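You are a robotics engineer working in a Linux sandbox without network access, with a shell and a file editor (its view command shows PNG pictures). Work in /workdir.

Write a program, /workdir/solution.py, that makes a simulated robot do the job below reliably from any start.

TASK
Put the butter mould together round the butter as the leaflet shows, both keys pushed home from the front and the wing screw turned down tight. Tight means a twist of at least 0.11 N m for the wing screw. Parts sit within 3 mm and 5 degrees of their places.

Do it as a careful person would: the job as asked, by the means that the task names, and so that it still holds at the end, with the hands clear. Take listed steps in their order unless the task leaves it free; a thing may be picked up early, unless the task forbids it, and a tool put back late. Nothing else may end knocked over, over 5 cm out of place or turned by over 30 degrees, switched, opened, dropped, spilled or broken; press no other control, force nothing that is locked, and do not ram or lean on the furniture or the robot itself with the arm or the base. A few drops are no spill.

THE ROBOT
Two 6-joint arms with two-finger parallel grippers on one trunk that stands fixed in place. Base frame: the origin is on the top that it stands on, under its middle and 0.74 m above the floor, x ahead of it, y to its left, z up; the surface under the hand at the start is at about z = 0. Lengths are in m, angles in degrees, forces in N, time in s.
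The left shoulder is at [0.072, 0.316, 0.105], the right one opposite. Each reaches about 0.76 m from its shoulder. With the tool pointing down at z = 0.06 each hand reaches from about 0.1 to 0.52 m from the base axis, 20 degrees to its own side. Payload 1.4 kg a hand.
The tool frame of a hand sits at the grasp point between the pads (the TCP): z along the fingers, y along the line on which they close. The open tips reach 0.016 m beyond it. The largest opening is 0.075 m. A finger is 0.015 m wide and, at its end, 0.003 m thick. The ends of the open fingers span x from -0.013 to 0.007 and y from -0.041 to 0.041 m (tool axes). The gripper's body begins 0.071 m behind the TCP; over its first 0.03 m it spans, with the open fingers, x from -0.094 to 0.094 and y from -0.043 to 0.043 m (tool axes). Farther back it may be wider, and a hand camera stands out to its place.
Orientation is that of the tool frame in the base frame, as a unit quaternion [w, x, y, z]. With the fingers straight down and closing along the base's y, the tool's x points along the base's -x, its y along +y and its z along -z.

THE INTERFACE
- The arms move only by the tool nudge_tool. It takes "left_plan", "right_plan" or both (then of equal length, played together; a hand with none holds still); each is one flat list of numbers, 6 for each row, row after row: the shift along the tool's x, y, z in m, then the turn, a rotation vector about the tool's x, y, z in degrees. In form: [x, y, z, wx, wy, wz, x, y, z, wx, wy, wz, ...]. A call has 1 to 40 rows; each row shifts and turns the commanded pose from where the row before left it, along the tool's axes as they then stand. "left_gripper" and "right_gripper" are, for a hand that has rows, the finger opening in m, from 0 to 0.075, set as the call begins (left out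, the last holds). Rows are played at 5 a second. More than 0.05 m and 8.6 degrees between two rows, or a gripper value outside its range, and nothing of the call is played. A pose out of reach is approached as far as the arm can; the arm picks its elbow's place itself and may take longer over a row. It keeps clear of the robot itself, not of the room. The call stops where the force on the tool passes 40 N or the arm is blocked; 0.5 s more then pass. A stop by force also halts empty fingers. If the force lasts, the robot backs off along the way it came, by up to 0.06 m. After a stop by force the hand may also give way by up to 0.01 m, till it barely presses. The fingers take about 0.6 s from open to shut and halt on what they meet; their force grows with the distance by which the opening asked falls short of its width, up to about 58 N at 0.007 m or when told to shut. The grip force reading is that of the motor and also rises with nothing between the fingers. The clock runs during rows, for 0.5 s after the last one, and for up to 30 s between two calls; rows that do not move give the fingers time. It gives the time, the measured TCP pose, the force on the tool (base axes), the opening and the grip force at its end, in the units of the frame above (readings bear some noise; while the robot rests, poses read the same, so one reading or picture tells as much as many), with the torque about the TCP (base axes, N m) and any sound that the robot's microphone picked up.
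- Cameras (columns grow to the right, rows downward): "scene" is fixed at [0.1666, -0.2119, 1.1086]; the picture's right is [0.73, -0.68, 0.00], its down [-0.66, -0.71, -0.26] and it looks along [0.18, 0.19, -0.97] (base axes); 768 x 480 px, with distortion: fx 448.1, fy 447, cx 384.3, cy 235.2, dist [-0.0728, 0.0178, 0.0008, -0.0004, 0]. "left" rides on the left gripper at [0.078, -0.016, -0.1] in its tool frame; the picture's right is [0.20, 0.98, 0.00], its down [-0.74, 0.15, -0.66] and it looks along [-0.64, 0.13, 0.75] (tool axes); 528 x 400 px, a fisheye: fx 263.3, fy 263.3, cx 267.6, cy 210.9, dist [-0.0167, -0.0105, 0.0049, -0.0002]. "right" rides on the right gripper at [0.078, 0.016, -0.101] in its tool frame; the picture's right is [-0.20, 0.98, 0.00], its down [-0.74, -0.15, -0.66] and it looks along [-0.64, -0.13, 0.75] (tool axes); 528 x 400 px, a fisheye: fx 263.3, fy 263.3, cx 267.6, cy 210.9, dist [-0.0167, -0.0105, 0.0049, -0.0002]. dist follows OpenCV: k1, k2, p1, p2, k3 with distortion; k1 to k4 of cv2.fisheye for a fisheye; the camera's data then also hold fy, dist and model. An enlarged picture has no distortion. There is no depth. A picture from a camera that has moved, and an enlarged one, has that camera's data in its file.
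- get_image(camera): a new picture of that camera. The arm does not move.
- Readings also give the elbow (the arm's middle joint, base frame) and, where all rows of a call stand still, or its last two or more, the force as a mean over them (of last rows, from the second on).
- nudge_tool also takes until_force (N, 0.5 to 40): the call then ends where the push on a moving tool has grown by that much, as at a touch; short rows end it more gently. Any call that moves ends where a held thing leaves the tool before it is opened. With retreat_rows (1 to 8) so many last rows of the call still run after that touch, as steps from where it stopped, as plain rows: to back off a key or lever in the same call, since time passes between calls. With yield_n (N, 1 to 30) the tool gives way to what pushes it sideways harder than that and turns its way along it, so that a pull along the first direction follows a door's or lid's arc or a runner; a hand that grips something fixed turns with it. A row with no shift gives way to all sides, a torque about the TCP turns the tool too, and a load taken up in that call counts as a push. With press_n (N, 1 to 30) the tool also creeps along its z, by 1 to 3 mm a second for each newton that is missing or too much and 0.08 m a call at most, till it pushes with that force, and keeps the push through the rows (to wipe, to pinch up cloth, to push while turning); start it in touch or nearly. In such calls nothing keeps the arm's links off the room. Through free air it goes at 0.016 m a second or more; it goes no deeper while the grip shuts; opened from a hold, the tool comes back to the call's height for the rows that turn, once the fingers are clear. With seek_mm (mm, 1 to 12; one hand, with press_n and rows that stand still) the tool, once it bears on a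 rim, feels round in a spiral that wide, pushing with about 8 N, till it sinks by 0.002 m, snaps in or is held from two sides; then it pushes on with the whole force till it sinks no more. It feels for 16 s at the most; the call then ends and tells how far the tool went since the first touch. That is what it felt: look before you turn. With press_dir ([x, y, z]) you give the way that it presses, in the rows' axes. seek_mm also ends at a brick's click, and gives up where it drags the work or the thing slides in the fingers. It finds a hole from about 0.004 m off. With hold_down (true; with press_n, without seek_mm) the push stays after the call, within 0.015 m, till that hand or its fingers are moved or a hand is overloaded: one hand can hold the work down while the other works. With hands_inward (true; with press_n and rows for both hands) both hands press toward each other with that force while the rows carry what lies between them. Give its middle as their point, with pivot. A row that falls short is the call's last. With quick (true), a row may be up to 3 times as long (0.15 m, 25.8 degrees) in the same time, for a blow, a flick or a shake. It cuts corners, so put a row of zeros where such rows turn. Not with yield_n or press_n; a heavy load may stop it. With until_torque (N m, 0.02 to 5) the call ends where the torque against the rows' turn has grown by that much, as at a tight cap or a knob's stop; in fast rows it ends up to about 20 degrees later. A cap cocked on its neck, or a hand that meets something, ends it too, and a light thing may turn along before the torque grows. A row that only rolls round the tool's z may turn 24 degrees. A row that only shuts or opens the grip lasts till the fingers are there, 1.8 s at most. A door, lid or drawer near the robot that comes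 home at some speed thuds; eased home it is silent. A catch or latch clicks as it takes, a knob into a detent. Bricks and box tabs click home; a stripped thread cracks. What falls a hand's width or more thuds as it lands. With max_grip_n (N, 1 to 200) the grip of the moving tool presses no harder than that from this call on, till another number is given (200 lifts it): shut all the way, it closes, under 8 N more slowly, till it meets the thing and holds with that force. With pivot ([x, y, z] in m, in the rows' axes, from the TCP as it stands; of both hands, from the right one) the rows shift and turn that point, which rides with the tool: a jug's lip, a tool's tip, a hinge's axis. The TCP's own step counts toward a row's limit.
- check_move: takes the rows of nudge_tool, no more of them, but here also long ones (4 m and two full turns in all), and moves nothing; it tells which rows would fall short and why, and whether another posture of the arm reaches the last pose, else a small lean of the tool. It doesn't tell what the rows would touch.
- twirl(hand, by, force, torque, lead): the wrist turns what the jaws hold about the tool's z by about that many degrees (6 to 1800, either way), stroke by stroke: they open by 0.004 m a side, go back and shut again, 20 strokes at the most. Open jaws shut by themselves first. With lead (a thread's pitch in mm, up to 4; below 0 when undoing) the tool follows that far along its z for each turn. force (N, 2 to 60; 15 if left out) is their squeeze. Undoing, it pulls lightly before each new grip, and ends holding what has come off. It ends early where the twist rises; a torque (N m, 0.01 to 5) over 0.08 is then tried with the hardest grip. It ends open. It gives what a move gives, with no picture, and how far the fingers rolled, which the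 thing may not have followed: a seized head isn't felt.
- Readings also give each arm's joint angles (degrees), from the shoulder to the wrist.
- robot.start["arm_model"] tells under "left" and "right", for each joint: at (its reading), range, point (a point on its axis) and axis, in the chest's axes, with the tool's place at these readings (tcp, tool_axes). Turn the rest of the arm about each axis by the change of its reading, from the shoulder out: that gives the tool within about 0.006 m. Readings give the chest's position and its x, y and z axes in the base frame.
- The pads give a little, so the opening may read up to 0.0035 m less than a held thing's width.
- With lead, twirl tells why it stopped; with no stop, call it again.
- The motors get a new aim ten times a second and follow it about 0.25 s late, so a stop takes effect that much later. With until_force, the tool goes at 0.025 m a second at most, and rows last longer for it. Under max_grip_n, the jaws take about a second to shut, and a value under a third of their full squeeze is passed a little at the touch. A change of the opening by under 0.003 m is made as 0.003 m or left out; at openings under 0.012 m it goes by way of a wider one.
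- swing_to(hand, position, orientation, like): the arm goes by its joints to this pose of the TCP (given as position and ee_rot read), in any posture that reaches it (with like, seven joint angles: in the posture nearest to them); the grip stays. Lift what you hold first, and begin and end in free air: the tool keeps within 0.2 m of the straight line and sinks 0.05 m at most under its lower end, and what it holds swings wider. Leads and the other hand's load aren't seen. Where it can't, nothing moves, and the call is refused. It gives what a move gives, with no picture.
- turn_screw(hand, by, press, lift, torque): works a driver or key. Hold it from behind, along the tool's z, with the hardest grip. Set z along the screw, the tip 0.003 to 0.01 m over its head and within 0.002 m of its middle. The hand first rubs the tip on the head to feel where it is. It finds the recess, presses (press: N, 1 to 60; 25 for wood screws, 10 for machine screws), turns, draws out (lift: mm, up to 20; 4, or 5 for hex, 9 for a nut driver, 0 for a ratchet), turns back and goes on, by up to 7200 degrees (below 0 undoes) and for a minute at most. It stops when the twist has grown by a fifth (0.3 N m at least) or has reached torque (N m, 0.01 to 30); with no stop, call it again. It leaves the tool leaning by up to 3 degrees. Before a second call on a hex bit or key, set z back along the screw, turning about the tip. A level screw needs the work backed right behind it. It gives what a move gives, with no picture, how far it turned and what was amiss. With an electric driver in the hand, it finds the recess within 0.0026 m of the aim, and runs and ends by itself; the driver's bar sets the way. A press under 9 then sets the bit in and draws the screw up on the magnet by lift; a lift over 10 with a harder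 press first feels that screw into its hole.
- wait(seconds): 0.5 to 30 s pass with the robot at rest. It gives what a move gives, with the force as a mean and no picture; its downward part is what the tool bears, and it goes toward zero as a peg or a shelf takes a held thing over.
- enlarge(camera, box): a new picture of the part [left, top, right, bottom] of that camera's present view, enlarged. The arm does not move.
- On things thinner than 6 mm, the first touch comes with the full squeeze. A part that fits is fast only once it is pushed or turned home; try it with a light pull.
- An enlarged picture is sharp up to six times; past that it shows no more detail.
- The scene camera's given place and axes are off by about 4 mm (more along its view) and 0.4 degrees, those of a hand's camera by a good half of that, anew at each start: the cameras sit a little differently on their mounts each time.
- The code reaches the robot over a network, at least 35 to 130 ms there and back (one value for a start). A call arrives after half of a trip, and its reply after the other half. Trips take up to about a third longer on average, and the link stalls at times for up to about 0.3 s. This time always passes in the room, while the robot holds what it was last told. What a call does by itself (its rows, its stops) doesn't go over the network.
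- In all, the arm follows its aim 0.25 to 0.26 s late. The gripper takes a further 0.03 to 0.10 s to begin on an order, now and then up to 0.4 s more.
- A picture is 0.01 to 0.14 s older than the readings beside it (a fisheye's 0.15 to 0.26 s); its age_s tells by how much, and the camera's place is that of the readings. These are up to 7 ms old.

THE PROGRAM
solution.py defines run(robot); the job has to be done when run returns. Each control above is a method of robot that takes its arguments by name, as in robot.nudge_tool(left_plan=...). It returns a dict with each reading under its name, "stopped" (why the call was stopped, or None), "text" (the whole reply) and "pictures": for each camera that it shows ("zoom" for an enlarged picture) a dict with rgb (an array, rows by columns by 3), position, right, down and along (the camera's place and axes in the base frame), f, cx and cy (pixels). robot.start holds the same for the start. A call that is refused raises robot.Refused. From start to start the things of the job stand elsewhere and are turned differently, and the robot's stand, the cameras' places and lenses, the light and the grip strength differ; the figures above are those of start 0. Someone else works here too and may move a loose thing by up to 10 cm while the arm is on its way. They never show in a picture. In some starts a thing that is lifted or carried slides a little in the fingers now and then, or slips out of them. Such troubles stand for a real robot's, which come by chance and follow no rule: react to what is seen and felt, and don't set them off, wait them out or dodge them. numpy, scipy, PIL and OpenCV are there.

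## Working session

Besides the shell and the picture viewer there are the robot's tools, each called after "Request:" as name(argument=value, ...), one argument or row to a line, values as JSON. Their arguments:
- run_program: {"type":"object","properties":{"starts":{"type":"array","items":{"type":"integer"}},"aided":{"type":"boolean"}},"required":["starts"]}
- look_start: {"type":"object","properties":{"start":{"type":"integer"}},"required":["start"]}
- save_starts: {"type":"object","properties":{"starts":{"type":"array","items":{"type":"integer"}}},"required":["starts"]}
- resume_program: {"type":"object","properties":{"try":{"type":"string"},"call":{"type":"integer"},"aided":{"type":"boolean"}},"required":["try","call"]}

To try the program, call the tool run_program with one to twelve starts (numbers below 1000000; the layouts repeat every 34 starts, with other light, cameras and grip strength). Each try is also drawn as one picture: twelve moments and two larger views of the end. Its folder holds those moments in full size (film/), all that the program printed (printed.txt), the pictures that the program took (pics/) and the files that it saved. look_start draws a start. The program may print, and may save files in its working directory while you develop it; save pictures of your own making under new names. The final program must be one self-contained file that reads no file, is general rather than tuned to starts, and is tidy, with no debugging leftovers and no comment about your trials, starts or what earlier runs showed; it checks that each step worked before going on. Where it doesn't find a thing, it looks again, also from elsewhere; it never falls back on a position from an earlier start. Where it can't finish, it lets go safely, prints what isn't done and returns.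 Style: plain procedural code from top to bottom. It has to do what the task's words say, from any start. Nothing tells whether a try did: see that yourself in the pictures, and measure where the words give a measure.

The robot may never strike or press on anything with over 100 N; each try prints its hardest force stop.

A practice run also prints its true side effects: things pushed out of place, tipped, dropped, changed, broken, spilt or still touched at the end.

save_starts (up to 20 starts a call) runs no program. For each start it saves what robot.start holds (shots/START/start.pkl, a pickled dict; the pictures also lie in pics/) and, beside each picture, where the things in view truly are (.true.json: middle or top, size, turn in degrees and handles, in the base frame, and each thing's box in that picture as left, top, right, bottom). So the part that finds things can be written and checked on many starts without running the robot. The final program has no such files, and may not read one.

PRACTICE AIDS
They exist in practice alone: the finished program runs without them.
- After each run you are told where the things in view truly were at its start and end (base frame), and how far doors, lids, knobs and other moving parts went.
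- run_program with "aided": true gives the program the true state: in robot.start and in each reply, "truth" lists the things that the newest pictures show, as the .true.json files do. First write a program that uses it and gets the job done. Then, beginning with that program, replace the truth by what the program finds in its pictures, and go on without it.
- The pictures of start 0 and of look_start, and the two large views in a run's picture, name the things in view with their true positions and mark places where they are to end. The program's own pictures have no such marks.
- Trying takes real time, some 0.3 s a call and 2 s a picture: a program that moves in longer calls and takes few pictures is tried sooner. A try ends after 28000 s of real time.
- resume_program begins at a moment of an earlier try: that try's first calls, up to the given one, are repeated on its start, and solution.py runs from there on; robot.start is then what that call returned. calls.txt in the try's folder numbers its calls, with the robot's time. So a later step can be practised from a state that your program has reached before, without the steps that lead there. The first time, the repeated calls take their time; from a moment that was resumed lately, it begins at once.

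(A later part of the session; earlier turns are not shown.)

```bash
cd /workdir; cat s/f_arm.py s/e_clear.py
```

```text
# ---------------------------------------------------------------- moving an arm

ROBOT = {}
ARMS = {hand: dict(offset=np.zeros(6), usual=np.zeros(6), sag=np.zeros(6), pull=np.zeros(6), load=None, barred=[]) for hand in SIDE}
THINGS = []
FRICTION = np.array([0.25, 0.7, 0.6, 0.6, 0.45, 0.45]) * DEG
PARKED = np.array([25, -30, 10, 80, 0, 0]) * DEG
UP = np.array([0, 0, 1.0])


class Trouble(Exception):
    """A step did not go as meant; the caller looks again and tries anew."""


def own_side(hand, q):
    return q * (SIDE[hand], 1, 1, 1, SIDE[hand], SIDE[hand])


PARKED_WALLS = {hand: arm_walls(hand, own_side(hand, PARKED)) - (0, 0, 0, 0.01) for hand in SIDE}


def tool_as_read(reply, hand):
    w, x, y, z = reply[hand + '_ee_rot']
    T = shift(*reply[hand + '_position'])
    T[:3, :3] = Rotation.from_quat([x, y, z, w]).as_matrix()
    return T


def camera_as_read(picture):
    T = shift(*picture['position'])
    T[:3, :3] = Rotation.from_matrix(np.c_[picture['right'], picture['down'], picture['along']]).as_matrix()
    return T


def take_readings(reply):
    for hand, arm in ARMS.items():
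        arm.update(q=joints_for(hand, tool_as_read(reply, hand)) + arm['offset'], gap=reply[hand + '_finger_gap'])
    return reply


def begin(robot):
    ROBOT['robot'] = robot
    take_readings(robot.start)
    for hand, arm in ARMS.items():
        T = tool_as_read(robot.start, hand)
        mount = inv(T) @ camera_as_read(robot.start['pictures'][hand])
        arm.update(command=T, aim=arm['q'], given_mount=mount, mount=mount)


def tool(hand):
    return forward(hand, ARMS[hand]['q'])


def room(hand, q):
    """How far a posture is from a stretched arm, from postures that the robot refused, and from the ends of the joints' ranges as read."""
    spare = np.fmin(leeway(q - ARMS[hand]['offset']), (q[..., 2] + 60 * DEG) / 3)
    for barred in ARMS[hand]['barred']:
        spare = np.fmin(spare, np.abs(q - barred).max(-1) - 8 * DEG)
    return spare


def set_offset(hand, offset):
    """Sets by how much the joints truly differ from their readings."""
    arm = ARMS[hand]
    arm.update(q=arm['q'] + offset - arm['offset'], aim=arm['aim'] + offset - arm['offset'], offset=offset)


def command(hand, T):
    """Sets the commanded pose outright, since rows only change it and no reading tells it."""
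    x, y, z, w = Rotation.from_matrix(T[:3, :3]).as_quat()
    try:
        take_readings(ROBOT['robot'].swing_to(hand=hand, position=T[:3, 3].tolist(), orientation=[float(w), float(x), float(y), float(z)]))
    except ROBOT['robot'].Refused:
        pass
    ARMS[hand]['command'] = T


def regain(hand):
    """After a stop, aims the arm at where it is."""
    arm = ARMS[hand]
    read = np.clip(arm['q'] - arm['offset'], LOW + 0.3 * DEG, HIGH - 0.3 * DEG)
    command(hand, forward(hand, read))
    arm.update(aim=read + arm['offset'], sag=np.zeros(6), pull=np.zeros(6))


def play(hand, path, opening=None, **options):
    """Sends the arm through these postures, a row each, leading every joint by its friction."""
    arm, rows = ARMS[hand], []
    for q in path:
        arm['pull'] = np.clip(arm['pull'] + (q - arm['aim']) / (0.1 * DEG), -1, 1)
        T = forward(hand, np.clip(q - arm['offset'] + arm['sag'] + arm['pull'] * FRICTION, LOW + 0.3 * DEG, HIGH - 0.3 * DEG))
        step = step_of(inv(arm['command']) @ T)
        for left in range(int(max(norm(step[:3]) / 0.049, norm(step[3:]) / (8.5 * DEG))) + 1, 0, -1):
            step = step_of(inv(arm['command']) @ T) / left
            arm['command'] = arm['command'] @ shift(*step[:3]) @ screw_motion(np.r_[0, 0, 0, step[3:]])
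            rows.append(np.r_[step[:3], step[3:] / DEG])
        arm['aim'] = q
    if opening is not None:
        options[hand + '_gripper'] = float(opening)
    for first in range(0, len(rows), 40):
        reply = take_readings(ROBOT['robot'].nudge_tool(**{hand + '_plan': np.ravel(rows[first:first + 40]).tolist()}, **options))
        fault = reply['stopped'] or next((key for key in reply if 'out of reach' in key), None)
        if fault:
            arm['barred'] += [q for q in (arm['q'], arm['aim']) if not reply['stopped'] and np.abs(q - arm['q']).max() < 25 * DEG]
            regain(hand)
            raise Trouble(f'the {hand} arm stopped: {fault}')
    return reply


def paced(hand, postures, speed=0.2):
    """Rows along the joint path through these postures, at about this speed of the tool (m/s)."""
    dense = np.vstack([np.linspace(a, b, 20, endpoint=False) for a, b in zip(postures, postures[1:])] + [postures[-1]])
    T = forward(hand, dense)
    steps = inv(T[:-1]) @ T[1:]
    length = np.r_[0, np.cumsum(np.maximum(norm(steps[:, :3, 3]), 0.33 * Rotation.from_matrix(steps[:, :3, :3]).magnitude()) + 1e-9)]
    at = np.linspace(0, length[-1], int(length[-1] / (0.2 * speed)) + 2)[1:]
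    return list(np.array([np.interp(at, length, joint) for joint in dense.T]).T)


def leaning(hand, T, angles):
    """Each pose, with the tool's tip leaning away from the shoulder by each of these angles."""
    at = T[..., None, :3, 3]
    about = shift(*np.moveaxis(at, -1, 0)) @ turn('z', np.arctan2(at[..., 1] - ROOT[hand][1], at[..., 0] - ROOT[hand][0]))
    return about @ turn('y', -angles) @ inv(about) @ T[..., None, :, :]


def upright_enough(hand, T):
    """The postures for these poses, with the tool leaning outward, else inward, where the wrist cannot bend or the arm cannot reach."""
    q = joints_for(hand, leaning(hand, T, np.r_[np.arange(0, 50, 0.5), np.arange(0, -30, -0.5)] * DEG))
    fine = (q[..., 3] - ARMS[hand]['offset'][3] < HIGH[3] - 1.2 * DEG) & (q[..., 2] > -62 * DEG)
    if not fine.any(-1).all():
        raise Trouble(f'a pose is beyond the {hand} arm')
    return np.take_along_axis(q, fine.argmax(-1)[..., None, None], -2)[..., 0, :]


def slide(hand, goal, speed=0.04):
    """Takes the tool to a pose on the straight way."""
    T = forward(hand, ARMS[hand]['aim'])
    way = step_of(inv(T) @ goal)
    poses = np.array([T @ shift(*way[:3] * share) @ screw_motion(np.r_[0, 0, 0, way[3:] * share]) for share in np.linspace(0, 1, 7)])
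    play(hand, paced(hand, upright_enough(hand, poses), speed))


def move_by(hand, shifts, speed=0.06):
    slide(hand, shift(*shifts) @ forward(hand, ARMS[hand]['aim']), speed)


def easing(hand, q, away):
    """The last rows into a posture: every joint comes the same way each time, so it stops alike each time."""
    T = forward(hand, q)
    twists = joint_twists(hand, q)
    sideways = np.sign((twists[:3] - skew(T[:3, 3]) @ twists[3:]).T @ away + 1e-3)
    rates = np.nan_to_num(joints_for(hand, shift(*unit(away) * 0.004) @ T) - q) / DEG
    back = np.where(np.abs(rates) > 0.15, np.sign(rates), sideways) * (0.6, 1, 1, 1, 0.7, 0.7)
    return [q + back * share * DEG for share in (1, 1, 0.65, 0.35, 0.15, 0.05, 0)]


def arrive(hand, q, away, way=(), opening=None):
    """Goes along the way and eases into the posture."""
    last = easing(hand, q, np.array(away, float))
    play(hand, paced(hand, [ARMS[hand]['aim'], *way, last[0]]) + last[1:], opening)


def trim(hand, most=2 * DEG):
    """What the joints now fall short of their aim is made up from the next move on."""
    arm = ARMS[hand]
    arm['sag'] = np.clip(arm['sag'] + 0.6 * (arm['aim'] - arm['q']), -most, most)


def set_fingers(hand, opening, force=200):
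    play(hand, [ARMS[hand]['aim']], opening, max_grip_n=force)


def balls_of(hand, gap=None):
    arm = ARMS[hand]
    balls = gripper_balls(hand, arm['gap'] if gap is None else gap)
    return np.vstack([balls, load_balls(arm['load']['kind'], arm['held'])]) if arm['load'] else balls


def standing(*but):
    """The things that are in no hand, without these."""
    skipped = [id(thing) for thing in but] + [id(arm['load']) for arm in ARMS.values()]
    return [thing for thing in THINGS if id(thing) not in skipped]


def surroundings(hand):
    return np.concatenate([obstacles(standing()), PARKED_WALLS[OTHER[hand]]])


def route(hand, goal, gap=None):
    """Postures between the present one and the goal that keep the arm and its load clear."""
    start, balls, rng = ARMS[hand]['aim'], balls_of(hand, gap), np.random.default_rng(1)
    walls = np.concatenate([obstacles(standing()), arm_walls(OTHER[hand], ARMS[OTHER[hand]]['q'])])
    ends = np.array([start, goal])
    at_ends, places = clearance(hand, ends, balls, walls), forward(hand, ends)[:, :3, 3]
    lifts = np.array([0, -0.6, -1, 0.3, 0, 0]) * rng.uniform(0, 40 * DEG, (240, 2, 1))
    scatter = rng.normal(size=(240, 2, 6)) * np.linspace(0, 25 * DEG, 240)[:, None, None] * (0.6, 0.8, 0.8, 1, 1, 1)
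    vias = np.clip(ends + lifts + scatter, LOW + 6 * DEG, HIGH - 4 * DEG)
    ways = [ends] + sorted((np.vstack([start, via, goal]) for via in vias), key=lambda way: np.abs(np.diff(way, axis=0)).max(1).sum())
    for margin in (0.03, 0.012):
        for way in ways:
            q = np.array(paced(hand, way, 0.07))
            frames = links(hand, q)
            need = np.minimum(margin, (at_ends - 2 * MM + 6 * margin * norm(frames[6][:, None, :3, 3] - places)).min(1))
            if norm(frames[4][:, :2, 3] - ROOT[hand][:2]).min() > 0.07 and all(np.all(clearance(hand, q[k::3], balls, walls) > need[k::3]) for k in range(min(3, len(q)))):
                return list(way[1:-1])
    raise Trouble(f'no clear way for the {hand} arm')


def travel(hand, q, away=None, opening=None):
    """Takes the arm to a posture by a clear way; with away, it eases in from that side."""
    set_offset(hand, ARMS[hand]['usual'])
    command(hand, ARMS[hand]['command'])
    way = route(hand, q, None if opening is None else max(opening, ARMS[hand]['gap']))
    ARMS[hand]['sag'] = np.zeros(6)
    if away is None:
        play(hand, paced(hand, [ARMS[hand]['aim'], *way, q]), opening)
    else:
        arrive(hand, q, away, way, opening)


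def park(hand):
    if np.abs(ARMS[hand]['aim'] - own_side(hand, PARKED)).max() > 10 * DEG:
        travel(hand, own_side(hand, PARKED))


# ---------------------------------------------------------------- keeping clear of things

def row_of(a, b, count, radius):
    return np.c_[np.linspace(a, b, count), np.full(count, radius)] * MM


def gripper_balls(hand, gap):
    """The gripper as balls (x, y, z, radius) in the tool frame."""
    x, y = grid(np.linspace(-85, -2, 6), np.linspace(-34, 34, 5))
    balls = [np.c_[x, y, np.full(30, -78), np.full(30, 11)] * MM, row_of((-44, 0, -110), (-44, 0, -190), 4, 31),
             row_of((0, 0, -113), (70, -15 * SIDE[hand], -113), 5, 10), row_of((86, -18 * SIDE[hand], -108), (92, -18 * SIDE[hand], -114), 2, 17)]
    fin = np.array([(5, 16), (-5, 16), (-17, 3), (-26, -10), (-37, -24), (-50, -37), (-70, -47), (-94, -53), (-94, -68), (-40, -60), (11, -62), (9, -45),
                    (7, -30), (7, -15), (7, 0), (6, 8), (-11, 9), (-21, -4), (-31, -17), (-60, -42), (-82, -50), (-10, -15), (-15, -35)])
    thick = np.interp(fin[:, 1], (-50, -11, 16), (23, 7.2, 2.5))
    for y in (gap / MM / 2 + 0 * thick, gap / MM / 2 + thick):
        balls += [np.c_[fin[:, 0], side * y, fin[:, 1], np.where(fin[:, 1] > 10, -3, 0)] * MM for side in (-1, 1)]
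    return np.vstack(balls)


ARM_BALLS = {1: row_of((0, 0, 130), (0, 0, 264), 3, 45), 2: row_of((0, 0, 60), (245, 0, 60), 6, 42),
             3: np.vstack([row_of((0, 0, 0), (74, 0, 0), 3, 42), row_of((74, 0, 45), (74, 0, 60), 2, 32)])}


def walls_of(pr):
    """Six planes (normal, offset) that enclose a prism."""
    loop = pr['loops'][0]
    if len(loop) != 4:
        loop = rect(*(pr['high'] - pr['low'])[:2], at=(pr['high'] + pr['low'])[:2] / 2)
    normals = unit((np.roll(loop, -1, 0) - loop)[:, ::-1] * (1, -1))
    planes = np.vstack([np.c_[normals, np.zeros(4), -(normals * loop).sum(1)], (0, 0, 1, -pr['high'][2]), (0, 0, -1, pr['low'][2])])
    return np.c_[planes[:, :3] @ pr['R'].T, planes[:, 3]]


WALLS = {kind: np.array([walls_of(pr) for pr in body['prisms']]) for kind, body in SHAPES.items()}
WALLS['butter'] = np.array([walls_of(prism(rect(95, 50), 0, 35.5))])
FIXTURES = np.array([walls_of(prism(rect(200, 110, at=(-50, 0)), 0, 900))] +
                    [walls_of(prism(rect(*size, at=root[:2] / MM), 0, height)) for root in ROOT.values() for size, height in (((80, 80), 140), ((100, 224), 60))])


def obstacles(scene):
    return np.concatenate([FIXTURES] + [WALLS[thing['kind']] @ inv(thing['pose']) for thing in scene])


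def distance(walls, points):
    """How far each point is from the nearest obstacle, up to 8 cm."""
    flat_points = np.float32(points.reshape(-1, 3))
    low, high = flat_points.min(0, initial=9), flat_points.max(0, initial=-9)
    near = (walls[..., :3] @ (low + high) / 2 - np.abs(walls[..., :3]) @ (high - low) / 2 + walls[..., 3]).max(1) < 0.08
    found = np.full(len(flat_points), 0.08, np.float32)
    for planes in np.float32(walls[near]):
        beyond = planes[:, :3] @ flat_points.T + planes[:, 3:]
        found = np.minimum(found, np.minimum(beyond.max(0), 0) + np.sqrt((np.maximum(beyond, 0)**2).sum(0)))
    return found.reshape(points.shape[:-1])


def load_balls(kind, held):
    points = SHAPES[kind]['points']
    points = points[::len(points) // 70 + 1]
    return np.c_[apply(held, points), np.zeros(len(points))]


def arm_walls(hand, q):
    """An arm as an obstacle for the other one."""
    frames = links(hand, q)
    boxes = ((1, rect(90, 90), 0, 310), (2, rect(400, 90, at=(160, 0)), -30, 105), (6, rect(205, 130, at=(5, 0)), -200, 16))
    return np.array([walls_of(prism(*box)) @ inv(frames[k]) for k, *box in boxes])


def arm_balls(frames, balls):
    """The middles and radii of these balls of the tool and of those of the arm."""
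    points = np.concatenate([apply(frames[6], balls[:, :3])] + [apply(frames[k], b[:, :3]) for k, b in ARM_BALLS.items()], -2)
    return points, np.concatenate([balls[:, 3]] + [b[:, 3] for b in ARM_BALLS.values()])


def gap_between(points, radii, others, their_radii):
    return (norm(points[..., None, :] - others) - radii[:, None] - their_radii).min((-1, -2))


def clearance(hand, q, balls, walls, floor=0.0):
    """For each posture, how far the arm and these balls of its tool keep from the obstacles and from this height."""
    frames = links(hand, q)
    points, radii = arm_balls(frames, balls)
    spare = np.minimum(distance(walls, points), points[..., 2] - floor) - radii
    upper_arm = apply(inv(frames[1]), points[..., :len(balls), :])
    upper_arm[..., 2] -= np.clip(upper_arm[..., 2], 0, 0.264)
    return np.minimum(spare.min(-1), (norm(upper_arm) - balls[:, 3]).min(-1) - 0.052)


# ---------------------------------------------------------------- grips, and where the parts belong

def grips_at(points, tilts, yaws=(0, 180), leans=(0,)):
    """Poses of the tool in a part's frame: from above, turned, tilted about the closing line (plus: camera up), leaning sideways."""
    i, tilt, yaw, lean = grid(np.arange(len(points)), *(np.array(angles) * DEG for angles in (tilts, yaws, leans)))
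    at = np.array(points)[i] * MM
    return turn('z', yaw) @ shift(at[:, 0], 0, at[:, 1]) @ turn('x', lean) @ turn('y', -tilt) @ turn('x', np.pi)


def part_type(width, opening, force, *ranked):
    """Grips come with a cost; those that cost 1 or more lean or lie off the middle, and only serve to bring a part within better reach."""
    grips, costs = np.concatenate([grips for _, grips in ranked]), np.concatenate([np.full(len(grips), cost) for cost, grips in ranked])
    awkward = costs + 0.8 * np.arccos(np.clip(-grips[:, 2, 2], -1, 1))
    return dict(width=width * MM, opening=opening * MM, force=force, grips=grips, final=costs < 1, awkward=awkward)


TILTS, FEW_TILTS = (0, 8, -8, 16, -16, 25, -25, 35, -35), (0, -18, -35)
PARTS = {
    'pattern': part_type(52, 75, 200, (0, grips_at([(0, 18)], TILTS)), (0.35, grips_at([(35, 20)], (15, 17))), (1, grips_at([(0, 20)], FEW_TILTS, leans=(5, -5)))),
    'butter': part_type(50, 72, 5, (0, grips_at([(0, 23)], TILTS)), (0.15, grips_at([(0, 28)], TILTS)), (0.3, grips_at([(9, 32), (13, 31)], (0, -3))),
                        (1, grips_at([(0, 28)], FEW_TILTS, leans=(7, -7)))),
    'side': part_type(10, 28, 200, (0, grips_at([(68, 56)], TILTS)), (0.9, grips_at([(0, 68), (12, 68)], TILTS))),
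    'end': part_type(10, 28, 200, (0, grips_at([(0, 51)], TILTS)), (0.1, grips_at([(10, 51)], TILTS)), (0.5, grips_at([(0, 58), (10, 58)], TILTS))),
    'press': part_type(25.8, 46, 200, (0, grips_at([(0, 29)], TILTS, range(0, 360, 45))), (0.3, grips_at([(0, 33)], TILTS, range(0, 360, 45)))),
    'bar': part_type(54, 75, 200, (0, grips_at([(0, 18)], TILTS)), (1, grips_at([(0, 22)], FEW_TILTS, leans=(7, -7))),
                     (1, grips_at([(45, 18), (-45, 18)], FEW_TILTS)), (1.3, grips_at([(80, 18), (-80, 18)], FEW_TILTS))),
    'key': part_type(14, 36, 200, (0, shift(y=-0.025) @ grips_at([(0, 19.5)], (-27, -33, -38), (-90,))), (0, shift(y=-0.018) @ grips_at([(0, 19)], (0, 15, -15, -30), (90, -90))),
                     (1, shift(y=-0.018) @ grips_at([(0, 22)], FEW_TILTS, (90, -90), (12, -12)))),
    'screw': part_type(50, 72, 200, (0, grips_at([(0, 36)], TILTS, (90, -90))),
                       (0, shift(z=0.042) @ grips_at([(0, 0)], (72, -72, 82, -82, 93, -93, 105, -105), (90, -90)) @ shift(z=-0.01))),
}


def grips_round(width, across, xs, ys, zs):
    """Grips from all sides, shallow and deep, round each of these points of a part; they close along one of its axes."""
    x, y, z, roll, flip, depth = grid(xs, ys, zs, np.arange(0, 360, 15) * DEG, (0, np.pi), (3.5, 10))
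    axis = dict(x=turn('z', np.pi / 2), y=np.eye(4), z=turn('x', np.pi / 2))[across]
    grips = shift(x * MM, y * MM, z * MM) @ axis @ turn('y', roll) @ turn('z', flip) @ shift(z=(depth - 16) * MM)
    return dict(width=width * MM, opening=min(width + 20, 75) * MM, force=200, grips=grips, awkward=0.5 * (depth < 5))


SPARE_GRIPS = {  # for a part that has fallen; the other hand then takes it over
    'pattern': (grips_round(52, 'y', (-36, 36), [0], [6]), grips_round(12, 'z', (-38, 38), (-16, 16), [6])),
    'butter': (),
    'side': (grips_round(64, 'z', (-35, 0, 35), [0], [32]), grips_round(10, 'y', (-67, -35, 35, 67), [0], (9, 30, 55))),
    'end': (grips_round(56, 'z', (-45, -17, 17, 45), [0], [28]), grips_round(10, 'y', (-45, 0, 45), [0], (9, 46))),
    'press': (grips_round(52, 'y', (-35, 35), [0], [5]), grips_round(10, 'z', (-38, 38), (-16, 16), [5])),
    'bar': (grips_round(54, 'y', (-60, 60), [0], [8]), grips_round(16, 'z', (-60, 60), (-17, 17), [8])),
    'key': (grips_round(6.9, 'x', [0], (9, 14), [4.5]), grips_round(9, 'z', [0], (9, 14), [4.5])),
    'screw': (grips_round(15.2, 'x', [0], [0], [9]), grips_round(15.2, 'y', [0], [0], [9])),
}


def step(name, kind, place, hover, near, let_go, within, beside=0, bear=0):
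    """A part's place on the base, with two stations on the way there and the least and most height at which it is let go (mm).

    Within tells for these two heights how far off the part may be seen if it has not caught on the way. A part that hides its
    place is aimed from beside it; one that slides in level bears down on its way."""
    turns = {'key': [0], 'screw': range(0, 360, 30)}.get(kind, [0, 180])
    return dict(name=name, kind=kind, places=flat(place[0] * MM, place[1] * MM, (place[3] + np.array(turns)) * DEG) @ shift(z=place[2] * MM),
                hover=np.array(hover) * MM, near=np.array(near) * MM, let_go=np.array(let_go) * MM, within=np.array(within) * MM,
                beside=beside * MM, bear=bear * MM)


STEPS = (
    step('pattern block', 'pattern', (0, 0, 31.9, 0), (0, 0, 30), (0, 0, 10.5), (-1, 0), (3.2, 3.2)),
    step('butter', 'butter', (0, 0, 43.9, 0), (0, 0, 25), (0, 0, 4), (-1.5, -1.5), (3, 3)),
    step('back side', 'side', (0, 32.03, 23.3, 0), (0, 10, 66), (0, 0, 12), (1, 4.5), (4.8, 6.5)),
    step('front side', 'side', (0, -32.03, 23.3, 0), (0, -10, 66), (0, 0, 12), (1, 4.5), (4.8, 6.5)),
    step('first end board', 'end', (55.05, 0, 31.9, 90), (0, 0, 72), (0, 0, 59), (3, 16), (8, 21)),
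    step('second end board', 'end', (-55.05, 0, 31.9, 90), (0, 0, 72), (0, 0, 59), (3, 16), (8, 21)),
    step('pressing block', 'press', (0, 0, 75.9, 0), (0, 0, 32), (0, 0, 16), (0, 3), (4, 7)),
    step('bridge bar', 'bar', (0, 0, 115.9, 0), (0, 0, 62), (0, 0, 47), (-1, 2), (5, 7), beside=45),
    step('first key', 'key', (100, -0.45, 131.9, 0), (0, -56, 18), (0, -45, 3), (-7, -7), (2.5, 2.5), bear=4),
    step('second key', 'key', (-100, -0.45, 131.9, 0), (0, -56, 18), (0, -45, 3), (-7, -7), (2.5, 2.5), bear=4),
    step('wing screw', 'screw', (0, 0, 122.5, 0), (0, 0, 28), (0, 0, 13.5), (-2, -2), (5.5, 5.5)),
)
```

```bash
cd /workdir; cat s/i_plan.py s/h_look.py
```

```text
# ---------------------------------------------------------------- choosing hands, grips and spots on the table

def joint_room(hand, stations):
    """The least room that the joints have at the stations (first axis) of each way of the tool."""
    return room(hand, joints_for(hand, np.array(stations))).min(0)


def merits(hand, stations, balls, walls, least=2.5 * DEG):
    """How good each way of the tool is at its stations; below zero where it cannot be used."""
    spare = joint_room(hand, stations)
    merit, usable = np.full(spare.shape, -1.0), spare > least
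    if usable.any():
        q = joints_for(hand, np.array(stations)[:, usable])
        clear = clearance(hand, q, balls, np.concatenate([walls, PARKED_WALLS[OTHER[hand]]])).min(0)
        merit[usable] = np.where(clear > 2.5 * MM, 1 + np.minimum(clear / (8 * MM), 1) + np.minimum(spare[usable] / (8 * DEG), 1), -1)
    return merit


def way_out(T):
    """The way in which open fingers leave what they are round: straight up, or back along themselves if they close aslant."""
    return np.where(np.abs(T[..., 2:3, 1]) < 0.22, UP, -T[..., :3, 2])


def taking_stations(T):
    away = way_out(T)
    return [T, shift(*np.moveaxis(away * np.where(away[..., 2:] == 1, 0.02, 0.05), -1, 0)) @ T]


def placing_stations(mould, task, grips):
    return [mould @ (shift(*way) @ task['places'][:, None] @ grips) for way in (max(task['let_go'][1], 0) * UP, task['near'])]


def releasing_balls(hand, kind):
    return np.vstack([gripper_balls(hand, PARTS[kind]['width'] + extra) for extra in (0, 0.007)])


def taking_merits(hand, part, pose, scene=None, spare=None):
    kind, walls = spare or PARTS[part['kind']], obstacles((scene or standing(part)) + [dict(kind=part['kind'], pose=pose)])
    return merits(hand, taking_stations(pose @ kind['grips']), gripper_balls(hand, kind['opening']), walls)


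def spare_grips(part):
    return SPARE_GRIPS[part['kind']] if 'on' in part or part['pose'][2, 2] < 0.99 else ()


def takeable(part, pose, scene=None, spares=()):
    """The merit of the best grip on the part at this pose; below zero where no hand can take it."""
    return max(taking_merits(hand, part, pose, scene, spare).max() for hand in SIDE for spare in (None, *spares))


def placing_merits(hand, part, base, task, grips):
    """For each way round that the part may lie in its place, and each grip, how well the hand can put it there."""
    return merits(hand, placing_stations(base['pose'], task, grips), releasing_balls(hand, part['kind']), obstacles(standing(part)), 1.5 * DEG)


def onward_merits(part, base, task):
    """For each hand and grip, how well it can put the part in its place."""
    kind = PARTS[part['kind']]
    return np.where(kind['final'], [placing_merits(hand, part, base, task, kind['grips']).max(0) for hand in SIDE], -1)


def chart_of(things):
    return distance(obstacles(things)[len(FIXTURES):], CELLS + 3 * MM * UP)


def free_chart(things):
    """How far each spot of the table is from these things, the robot and the table's edge."""
    return np.minimum(distance(obstacles(things), CELLS + 3 * MM * UP), TABLE['inland'] - 0.02)


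def free_spots(part, keep_out, attitude=None):
    """Poses where the part can be set down for a while, and how welcome each is; butter stays on its slab or the pattern block if it can."""
    x, y, yaw = grid(np.arange(0.16, 0.55, 0.025), np.arange(-0.45, 0.5, 0.025), np.arange(0, 360, 30) * DEG)
    rest = resting(part['kind'], attitude if attitude is not None else LYING_SCREW if part['kind'] == 'screw' else UPRIGHT)
    half = apply(rest, SHAPES[part['kind']]['corners']).max(0)[:2]
    points = apply(flat(x, y, yaw), np.c_[np.transpose(grid(np.linspace(-1, 1, 7), (-1, 0, 1))) * half, np.zeros(21)])
    free = on_map(free_chart(standing(part) + keep_out), points).min(1)
    poses, welcome = (flat(x, y, yaw) @ rest)[free > 0.03], 6 * free[free > 0.03]
    if part['kind'] == 'butter':
        along, yaw = grid((-0.03, 0, 0.03), np.arange(0, 180, 15) * DEG)
        clean = [slab['pose'] @ flat(along, 0, yaw) @ shift(z=0.005) for slab in of_kind('slab')]
        clean += [block['pose'] @ flat(0, 0, yaw[:12]) @ shift(z=0.012) for block in of_kind('pattern') if 'on' in block]
        poses = np.concatenate([shift(z=-0.005) @ poses] + clean)
        welcome = np.r_[welcome - 5, np.zeros(len(poses) - len(welcome))]
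    return poses, welcome


def choose_grip(part, onward):
    """The hand and the grip with which the part can go straight to its place, or None."""
    kind = PARTS[part['kind']]
    take = np.array([taking_merits(hand, part, part['pose']) for hand in SIDE])
    worth = np.where(np.minimum(take, onward) > 0, take / 2 + onward - kind['awkward'], -9)
    hand, grip = np.unravel_index(worth.argmax(), worth.shape)
    return (list(SIDE)[hand], kind['grips'][grip]) if worth.max() > -9 else None


def spot_for_load(hand):
    """A free spot where the hand can set its load down with the grip it has, and how far above it the fingers have to stay."""
    part = ARMS[hand]['load']
    for rise in (0, 0.006, 0.012, 0.024):
        for attitude in (None, *FALLEN[part['kind']]):
            poses, welcome = free_spots(part, [], attitude)
            stations = taking_stations(shift(z=rise) @ poses @ inv(ARMS[hand]['held']))
            merit = merits(hand, stations, gripper_balls(hand, ARMS[hand]['gap'] + 0.007), obstacles(standing()))
            if merit.max(initial=-1) > 0:
                return poses[np.where(merit > 0, merit + welcome - norm(poses[:, :2, 3] - tool(hand)[:2, 3]), -99).argmax()], rise
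    raise Trouble(f"there is no free spot for the {part['kind']}")


def choose_relay(part, onward, keep_out=()):
    """A hand, a grip and a free spot from which the part gets to its place in one more move, else in two."""
    kind = PARTS[part['kind']]
    poses, welcome = free_spots(part, list(keep_out))
    take = np.array([taking_merits(hand, part, part['pose']) for hand in SIDE])
    spare = np.minimum(np.stack([joint_room(hand, taking_stations(poses[:, None] @ kind['grips'])) for hand in SIDE], 1) / (8 * DEG), 1.3)
    first, last = np.where(take > 0, spare, -1).max((1, 2)), np.where(onward > 0, spare, -1).max((1, 2))
    between = np.minimum(spare, np.minimum(spare, (last + np.minimum(welcome, 0))[:, None, None]).max(0, initial=-1)).max((1, 2))
    worth = np.minimum(first, np.maximum(last, 0.2 * between)) + welcome - 0.5 * norm(poses[:, :2, 3] - part['pose'][:2, 3])
    moved = np.abs(poses - part['pose']).max((1, 2)) > 0.02
    options = []
    for k in [k for k in np.argsort(-worth) if first[k] > 0.4 and moved[k] and max(last[k], between[k]) > 0.4][:30]:
        there = np.array([taking_merits(hand, part, poses[k]) for hand in SIDE])
        both = np.where(np.minimum(take, there) > 0, np.minimum(take, there) - kind['awkward'], -9)
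        hand, grip = np.unravel_index(both.argmax(), both.shape)
        if both.max() > -9:
            options.append((worth[k] + both.max() + 2 * np.where(onward > 0, there, 0).max(), list(SIDE)[hand], kind['grips'][grip], poses[k]))
    if not options:
        raise Trouble(f"no hand can take the {part['kind']} to a free spot")
    return max(options, key=lambda option: option[0])[1:]


def choose_push(part):
    """For a part that no hand can take: a hand, the pose of its shut fingers behind the part, and the shift that frees it; or None."""
    own, others, options = WALLS[part['kind']] @ inv(part['pose']), obstacles(standing(part)), []
    points = apply(part['pose'], SHAPES[part['kind']]['points'][::7])
    foot = points[points[:, 2] < points[:, 2].min() + 0.013]
    for heading in np.arange(0, 360, 30) * DEG:
        way = turn('z', yaw_of(part['pose']) + heading)[:3, 0]
        line = np.r_[foot[:, :2].mean(0), foot[:, 2].min() + 0.005] - np.arange(0, 0.2, 0.002)[:, None] * way
        behind = line[np.argmax(distance(own, line) > 0.017)]
        for length in (0.03, 0.06, 0.1, 0.15):
            swept = points + np.linspace(0.02, length, 6)[:, None, None] * way
            if distance(others, swept).min() < min(0.01, distance(others, points).min() - 0.0015) or on_map(TABLE['inland'], swept).min() < 0.03:
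                break
            after = min(takeable(part, shift(*share * length * way) @ part['pose'], None, spare_grips(part)) for share in (0.7, 1))
            for hand in SIDE if after > 0 else ():
                tips = shift(*behind) @ turn('z', yaw_of(part['pose']) + heading + np.arange(4) * np.pi / 2) @ turn('x', np.pi)
                T, balls = (leaning(hand, tips, np.arange(-40, 45, 8) * DEG) @ shift(z=-0.016)).reshape(-1, 4, 4), gripper_balls(hand, 0)
                merit = np.minimum(merits(hand, taking_stations(T), balls, obstacles(standing())),
                                   merits(hand, [shift(*share * (length + 0.012) * way) @ T for share in (0.5, 1)], balls, others))
                worth = merit + after + T[:, 2, 2] * -3 + np.cos(4 * heading) - 8 * length
                options += [(worth[k], hand, T[k], (length + 0.012) * way) for k in np.flatnonzero(merit > 0)]
    return max(options, key=lambda option: option[0])[1:] if options else None


def choose_meeting(giver, kind, grip, width, onward):
    """Where in the air the other hand can take over a part that is held with this grip: worth, the part's pose and that hand's grip."""
    taker, rng, grips = OTHER[giver], np.random.default_rng(0), PARTS[kind]['grips']
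    giving, taking = gripper_balls(giver, width + 0.012), gripper_balls(taker, PARTS[kind]['opening'])
    apart = np.min([gap_between(apply(grips @ shift(z=-a), taking[:, :3]), taking[:, 3], apply(grip @ shift(z=-b), giving[:, :3]), giving[:, 3])
                    for a, b in ((0, 0), (0.025, 0), (0, 0.025))], 0)
    poses = shift(*rng.uniform((0.25, -0.12, 0.17), (0.42, 0.12, 0.3), (12000, 3)).T)
    poses[:, :3, :3] = Rotation.from_quat(rng.normal(size=(len(poses), 4))).as_matrix()
    poses = poses[joint_room(giver, [poses @ grip @ shift(z=-back) for back in (0, 0.07)]) > 8 * DEG]
    spare = joint_room(taker, [poses[:, None] @ grips @ shift(z=-back) for back in (0, 0.1)])
    worth = np.minimum(spare / (15 * DEG), 1) + np.minimum(apart / 0.02, 1.5) + 2 * (onward[list(SIDE).index(taker)] > 0) - PARTS[kind]['awkward']
    worth[(spare < 6 * DEG) | (apart < 0.012) | ~PARTS[kind]['final']] = -9
    walls = obstacles(standing())
    for i, k in zip(*np.unravel_index(np.argsort(-worth, None)[:min(200, np.sum(worth > -9))], worth.shape)):
        q, theirs = joints_for(giver, poses[i] @ grip), joints_for(taker, poses[i] @ grips[k] @ shift(z=np.array((0, -0.1))))
        clear = min(clearance(giver, q, giving, walls, 0.05), clearance(taker, theirs, taking, walls, 0.05).min())
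        if clear > 0.03 and gap_between(*arm_balls(links(taker, theirs), taking), *arm_balls(links(giver, q), giving)).min() > 0.012:
            return worth[i, k], poses[i], grips[k]
    return -9, None, None


def choose_spare(part, onward):
    """For a fallen part: a hand, a grip and its kind with which it can be taken and passed to the other hand; or None."""
    options = []
    for hand in SIDE:
        for spare in spare_grips(part):
            merit = taking_merits(hand, part, part['pose'], None, spare)
            worth = merit - spare['awkward'] - 2 * (part['pose'] @ spare['grips'])[:, 2, 2]
            for k in [k for k in np.argsort(-worth) if merit[k] > 0][:10]:
                meeting = choose_meeting(hand, part['kind'], spare['grips'][k], spare['width'], onward)[0]
                options += [(worth[k] + meeting, hand, spare['grips'][k], spare)] * int(meeting > -9)
    return max(options, key=lambda option: option[0])[1:] if options else None


# ---------------------------------------------------------------- choosing where the base stands, and its way there

POST_GRIPS = np.array([flat(x, 0, quarter * np.pi / 2) @ shift(z=0.098) @ turn('x', np.pi) for x in (-0.1, 0.1) for quarter in range(4)])
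FOOTPRINT = np.transpose(grid(np.linspace(-0.123, 0.123, 11), np.linspace(-0.069, 0.069, 7), [0.0]))


def done(task):
    return any(thing.get('task') == task['name'] for thing in THINGS)


def unplaced(kind):
    return [part for part in of_kind(kind) if 'task' not in part]


def mould_at(pose, task):
    """The mould as it stands when this step begins."""
    earlier = STEPS[:[other is task for other in STEPS].index(True)]
    return [dict(kind='base', pose=pose)] + [dict(kind=other['kind'], pose=pose @ other['places'][0]) for other in earlier]


def fitting_grips(hand, task):
    """Which grips keep the gripper clear of the mould at this step."""
    walls = obstacles(mould_at(UPRIGHT, task))[len(FIXTURES):]
    balls, T = releasing_balls(hand, task['kind']), np.array(placing_stations(UPRIGHT, task, PARTS[task['kind']]['grips']))[:, 0]
    return PARTS[task['kind']]['final'] & ((distance(walls, apply(T, balls[:, :3])) - balls[:, 3]).min((0, 2)) > 3 * MM)


def turning_poses(hand, mould, angles):
    """Poses of the upright tool over the screw, turned by these angles from the middle of the wrist's range."""
    x, y = mould[..., 0, 3], mould[..., 1, 3]
    return flat(x, y, np.arctan2(ROOT[hand][1] - y, ROOT[hand][0] - x) + angles) @ shift(z=0.154) @ turn('x', np.pi)


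def turning_room(hand, mould):
    return joint_room(hand, [turning_poses(hand, mould, angle * DEG) for angle in range(-90, 91, 45)])


def tightness(spare):
    return np.where(spare > 2.8 * DEG, (np.maximum(8 - spare / DEG, 0) / 4)**2, np.inf)


def site_costs(poses):
    """How awkward the work would be with the base at each of these poses; infinite where a step could not be done."""
    cost = tightness(np.maximum(*(turning_room(hand, poses) for hand in SIDE)))
    for task in [task for task in STEPS[-2::-1] + STEPS[-1:] if not done(task)]:
        kind, alive = task['kind'], np.flatnonzero(cost < 30)
        best = np.full(len(poses), np.inf)
        for hand in SIDE:
            fitting = fitting_grips(hand, task)
            direct = np.mean([taking_merits(hand, part, part['pose'])[fitting] > 0 for part in unplaced(kind)] or [fitting[fitting]], 0)
            for chunk in np.array_split(alive, len(alive) // 300 + 1):
                q = joints_for(hand, np.array(placing_stations(poses[chunk, None, None], task, PARTS[kind]['grips'][fitting])))
                spare = room(hand, q).min(0)
                if kind in ('pattern', 'butter'):
                    wrist = apply(inv(poses[chunk, None, None]) @ links(hand, np.nan_to_num(q[0]))[3], ARM_BALLS[3][:, :3])
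                    spare[(distance(WALLS['base'], wrist) - ARM_BALLS[3][:, 3]).min(-1) < 5 * MM] = -1
                each = tightness(spare).min(1) + PARTS[kind]['awkward'][fitting] + 0.6 * (1 - direct)
                best[chunk] = np.minimum(best[chunk], each.min(1, initial=np.inf))
        cost += best
    return cost


def workable(pose, task):
    """Whether a whole arm keeps clear at this step, with the base at this pose."""
    stations = placing_stations(pose, task, PARTS[task['kind']]['grips'][PARTS[task['kind']]['final']])
    return any(merits(hand, stations, releasing_balls(hand, task['kind']), obstacles(mould_at(pose, task)), 2.8 * DEG).max() > 0 for hand in SIDE)


def loose_parts():
    return [thing for thing in standing() if thing['kind'] in PARTS and thing['kind'] != 'butter' and 'on' not in thing]


def plan_base(base):
    """The way of the base to a good site, as a list of (pose, number of the hand and grip that moves it there)."""
    at = base['pose'][:2, 3]
    steps = [np.arange(np.ceil((low - v) / 0.02), (high - v) / 0.02) for v, low, high in zip(at, (0.17, -0.36), (0.58, 0.44))] + [np.arange(36)]
    i, j, k = grid(*steps)
    poses = flat(at[0] + 0.02 * i, at[1] + 0.02 * j, yaw_of(base['pose']) + 10 * DEG * k)
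    start, loose = np.argmin(np.abs(i) + np.abs(j) + k), loose_parts()
    covered = apply(poses, FOOTPRINT)
    fixed = on_map(free_chart(standing(*group_of(base), *loose)), covered).min(1)
    free = np.array([on_map(chart_of([part]), covered).min(1) for part in loose]).reshape(-1, len(poses))
    open_poses = np.flatnonzero(fixed >= min(0.012, fixed[start]))
    usable = np.zeros((16, len(poses)), bool)
    usable[:, open_poses] = np.concatenate([joint_room(hand, [poses[open_poses] @ POST_GRIPS[:, None]]) > 5 * DEG for hand in SIDE])
    toll = 0.05 + 0.4 * np.clip(1 - fixed / 0.03, 0, 1) + 0.4 * np.clip(1 - free / 0.025, 0, 1).sum(0)
    number = np.arange(len(poses)).reshape([len(axis) for axis in steps])
    edges = []
    for move in np.transpose(grid(*[(-1, 0, 1)] * 3)):
        to = np.roll(number, -move, (0, 1, 2)).ravel()
        grip, pose = np.nonzero(usable & usable[:, to] & (np.abs(i[to] - i) + np.abs(j[to] - j) < 3))
        edges.append((grip * len(poses) + pose, grip * len(poses) + to[pose], toll[to[pose]] * norm(move)))
    grip, pose = np.nonzero(usable)
    for ends in ((grip * len(poses) + pose, 16 * len(poses) + pose), (16 * len(poses) + pose, grip * len(poses) + pose)):
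        edges.append(ends + (np.full(len(pose), 0.5),))
    a, b, weight = np.concatenate(edges, 1)
    graph = coo_matrix((weight, (a.astype(int), b.astype(int))), (17 * len(poses),) * 2).tocsr()
    far, before = dijkstra(graph, indices=16 * len(poses) + start, return_predecessors=True)
    total = far[-len(poses):] + 3 * np.clip(1 - fixed / 0.05, 0, 1) + 2 * np.clip(1 - free / 0.06, 0, 1).sum(0)
    total[np.isfinite(total)] += site_costs(poses[np.isfinite(total)])
    sites = (k for k in np.argsort(total)[:200] if np.isfinite(total[k]) and all(done(task) or workable(poses[k], task) for task in STEPS))
    site = next(sites, None)
    if site is None:
        raise Trouble('there is no site where the base can be worked on')
    node, way = 16 * len(poses) + site, []
    while before[node] >= 0:
        if node < 16 * len(poses):
            way.insert(0, (poses[node % len(poses)], node // len(poses)))
        node = before[node]
    return way


def in_the_way(base, way):
    """A loose part that the base would touch on this way, or put out of the hands' reach."""
    poses = np.array([pose for pose, _ in way])
    for part in loose_parts():
        task = next(task for task in STEPS[::-1] if task['kind'] == part['kind'])
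        moulds = [thing for x, y in disc(0.012, corners=4) for thing in mould_at(shift(x, y) @ poses[-1], task)]
        shut_in = takeable(part, part['pose'], standing(part, *group_of(base)) + moulds) < 0
        touched = on_map(chart_of([part]), apply(poses, FOOTPRINT)).min() < 0.012
        if (shut_in or touched) and (takeable(part, part['pose']) > 0 or choose_push(part)):
            return part


# ---------------------------------------------------------------- looking from close by

JOINT_PLAY = np.array([0.7, 0.6, 0.6, 0.7, 1.0, 1.0]) * DEG


def group_of(thing):
    """The carrier that a thing stands on, or the thing itself, and all that stands on it."""
    root = thing.get('on', thing)
    return [root] + [other for other in THINGS if other.get('on') is root]


def own_freedom(thing, shifts, turns):
    """The thing's play about its middle; butter and keys that lie flat stay so."""
    lift = 0 if thing['kind'] in ('butter', 'key') and thing['pose'][2, 2] > 0.9999 else 1
    middle = thing['pose'] @ shift(*SHAPES[thing['kind']]['body'].mean(0))
    return [(thing, freedom(middle, np.multiply(shifts, (1, 1, lift)), np.multiply(turns, (lift, lift, 1))))]


def in_fingers(hand, size):
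    """The ways in which the load can slide and swivel between the pads; a round boss can also spin."""
    load = ARMS[hand]['load']
    spin = freedom(load['pose'], (0, 0, 0), (0, 0, 3 * size * (load['kind'] == 'press')))
    return [(load, np.c_[freedom(tool(hand), (3 * size, 0, 3 * size), (0, 3 * size, 0)), spin])]


def find_load(hand, view):
    """Follows the load in the fingers, and searches for it if it has slid."""
    load = ARMS[hand]['load']
    load['pose'], usual = tool(hand) @ ARMS[hand]['seat'], load['match']
    start, found = load['pose'], []
    for size, drop in ((0.5, 0), (1.5, 0), (1.5, 0.008), (1.5, 0.016)):
        load['pose'] = shift(z=-drop) @ start
        fit([view], [load], THINGS, [in_fingers(hand, size)], (9, 5, 3) if size > 1 else (), (2, 1.2, 0.8))
        found.append((load['match'] + 0.04 * (size < 1) - 2 * drop, load['pose']))
        if size < 1 and load['match'] > usual - 0.04:
            break
    load['pose'] = max(found, key=lambda pair: pair[0])[1]


def find_on_carrier(thing, view):
    """Searches round a thing's place on its carrier; it has left that place only if it fits clearly better elsewhere."""
    start, found = thing['pose'], []
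    tries = dict(butter=[UPRIGHT], key=[UPRIGHT], screw=turn('z', np.arange(-90, 90, 15) * DEG)).get(thing['kind'], shift(z=np.array((0, 0.008, 0.016))))
    for size, change in [(0.15, UPRIGHT)] + [(1, change) for change in tries]:
        thing['pose'] = start @ change
        doubt = own_freedom(thing, size * np.array((4, 4, 3)), size * np.array((4, 5, 4)))
        fit([view], [thing], THINGS, [doubt], (9, 5, 3) if size == 1 else (), (2, 1.2, 0.8))
        found.append((thing['match'] + 0.12 * (size < 1), thing['pose'] if size == 1 else start))
        if size < 1 and thing['match'] > 0.7:
            break
    thing['pose'] = max(found, key=lambda pair: pair[0])[1]


def look(hand, subject=None, rough=False, loose=0.0, astray=False, repeats=2):
    """Fits a picture: the arm's true posture, where the subject stands, and how the load sits in the fingers.

    With rough, the subject may be a good way off; loose tells how much play it has on its carrier, astray that it may have left
    its place there. A poor fit is repeated with a wider search."""
    arm, views = ARMS[hand], [picture(hand)]
    load = [arm['load']] if arm['load'] else []
    group = group_of(subject) if subject else []
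    others = [(member, inv(group[0]['pose']) @ member['pose']) for member in group[1:] if member is not subject]
    offset = arm['offset']

    def doubts(size):
        joints = together(views + load, joint_twists(hand, arm['q']) * JOINT_PLAY)
        own = [own_freedom(subject, loose * np.array((1, 1, 0.6)), [0.8 * loose] * 3)] if loose and size == 1 else []
        return [joints] + ([together(group, sliding(group[0], 3 * size, 1.5 * size))] if group else []) + own

    close_up = (load or [subject])[0]
    if rough and group and not load:
        offset = offset + JOINT_PLAY * fit(views, group, THINGS, doubts(2.5), (13, 9, 5, 3), (2.5, 1.5))[0]
    corners = apply(close_up['pose'], SHAPES[close_up['kind']]['corners'])
    views.append(enlarged(views[0], np.vstack([corners, corners - 0.012 * UP])))
    in_hand, askew = [], freedom(tool(hand), (0, 0.3, 0), (0.3, 0, 0.3))
    if astray:
        find_on_carrier(subject, views[1])
    if load:
        find_load(hand, views[1])
        if rough and group:
            offset = offset + JOINT_PLAY * fit(views[:1], group, THINGS, doubts(2.5), (13, 9, 5, 3), (2.5, 1.5))[0]
        load[0]['leash'], in_hand = 1.0, [in_fingers(hand, 0.2), [(load[0], askew)]]
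    rattle = [own_freedom(member, (0.5, 0.5, 0), (0.3, 0, 0.3)) for member, _ in others]
    x = fit(views, group + load, THINGS, doubts(1) + rattle + in_hand, tolerances=(4, 2, 1, 0.6))
    set_offset(hand, offset + JOINT_PLAY * x[0])
    for member, place in others:
        member['pose'] = group[0]['pose'] @ place
    if load:
        del load[0]['leash']
        from_tool = arm['mount'] @ inv(views[0]['pose'])
        arm.update(held=from_tool @ load[0]['pose'], seat=from_tool @ screw_motion(-askew @ x[-1]) @ load[0]['pose'])
        load[0]['pose'] = tool(hand) @ arm['held']
    if group and repeats and group[0]['weakest'] < 0.55:
        return look(hand, subject, True, loose, astray, repeats - 1)
    return views


def shows(thing, least=0.45):
    return thing['match'] > least and thing['edges'] > 12


def has_moved(root):
    """Whether the last picture speaks against the place of a thing on the table; one whose place a search has confirmed is trusted more."""
    return root['match'] < 0.45 or root['weakest'] < (0.2 if root.get('confirmed') else 0.38)


def check_sight(thing, least=0.45):
    """Notes a thing, or its carrier, as lost if the last picture did not show it."""
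    root = thing.get('on', thing)
    if has_moved(root) or not shows(thing, least):
        (root if has_moved(root) else thing)['lost'] = True
        raise Trouble(f"the {thing['kind']} is not where it was")


def check_load(hand):
    part = ARMS[hand]['load']
    part['doubts'] = 0 if shows(part, 0.4) else part['doubts'] + 1
    if part['doubts']:
        raise Trouble(f"the {part['kind']} is not in the fingers as it was taken")


def viewpoint(target, views):
    """A hand and a clear posture whose camera looks down at the target, from another side than these views."""
    rng, options = np.random.default_rng(len(views)), []
    for hand, arm in ARMS.items():
        q = rng.uniform(np.array([-100, -45, -45, 30, -45, -105]) * DEG, np.array([100, 50, 40, 83, 45, 105]) * DEG, (20000, 6))
        eye = forward(hand, q) @ arm['mount']
        seen, at = apply(inv(eye), target[None])[:, 0], eye[:, :3, 3]
        cost = 3 * norm(unit(seen) - (0, -0.35, 0.94)) + 4 * np.abs(norm(seen) - 0.33) + 1.5 * (1 - unit(at - target)[:, 2]) + 0.15 * np.abs(q - arm['aim']).max(1)
        cost += sum(np.exp(-norm(at - view['pose'][:3, 3]) / 0.08) for view in views) + 2 * bool(arm['load'])
        best = np.argsort(cost)[:150]
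        best = best[(clearance(hand, q[best], balls_of(hand), surroundings(hand), 0.15) > 0.03) & (room(hand, q[best]) > DEG)]
        options += [(cost[k], hand, q[k]) for k in best[:1]]
    if not options:
        raise Trouble('there is no clear place to look from')
    return min(options, key=lambda option: option[0])[1:]


def go_to_see(target, views=()):
    hand, q = viewpoint(target, views)
    park(OTHER[hand])
    travel(hand, q, UP)
    return hand


def inspect(part):
    """Looks at a part on its carrier from a good viewpoint."""
    look(go_to_see(middle_of(part)), part, True, 1.0, True)


def misplacement(kind, pose, goal):
    """How far each corner of a thing is from where it should be, in the goal's axes."""
    low, high = SHAPES[kind]['low'], SHAPES[kind]['high']
    corners = np.transpose(grid(*zip(low, high)))
    return apply(inv(goal) @ pose, corners) - corners
```

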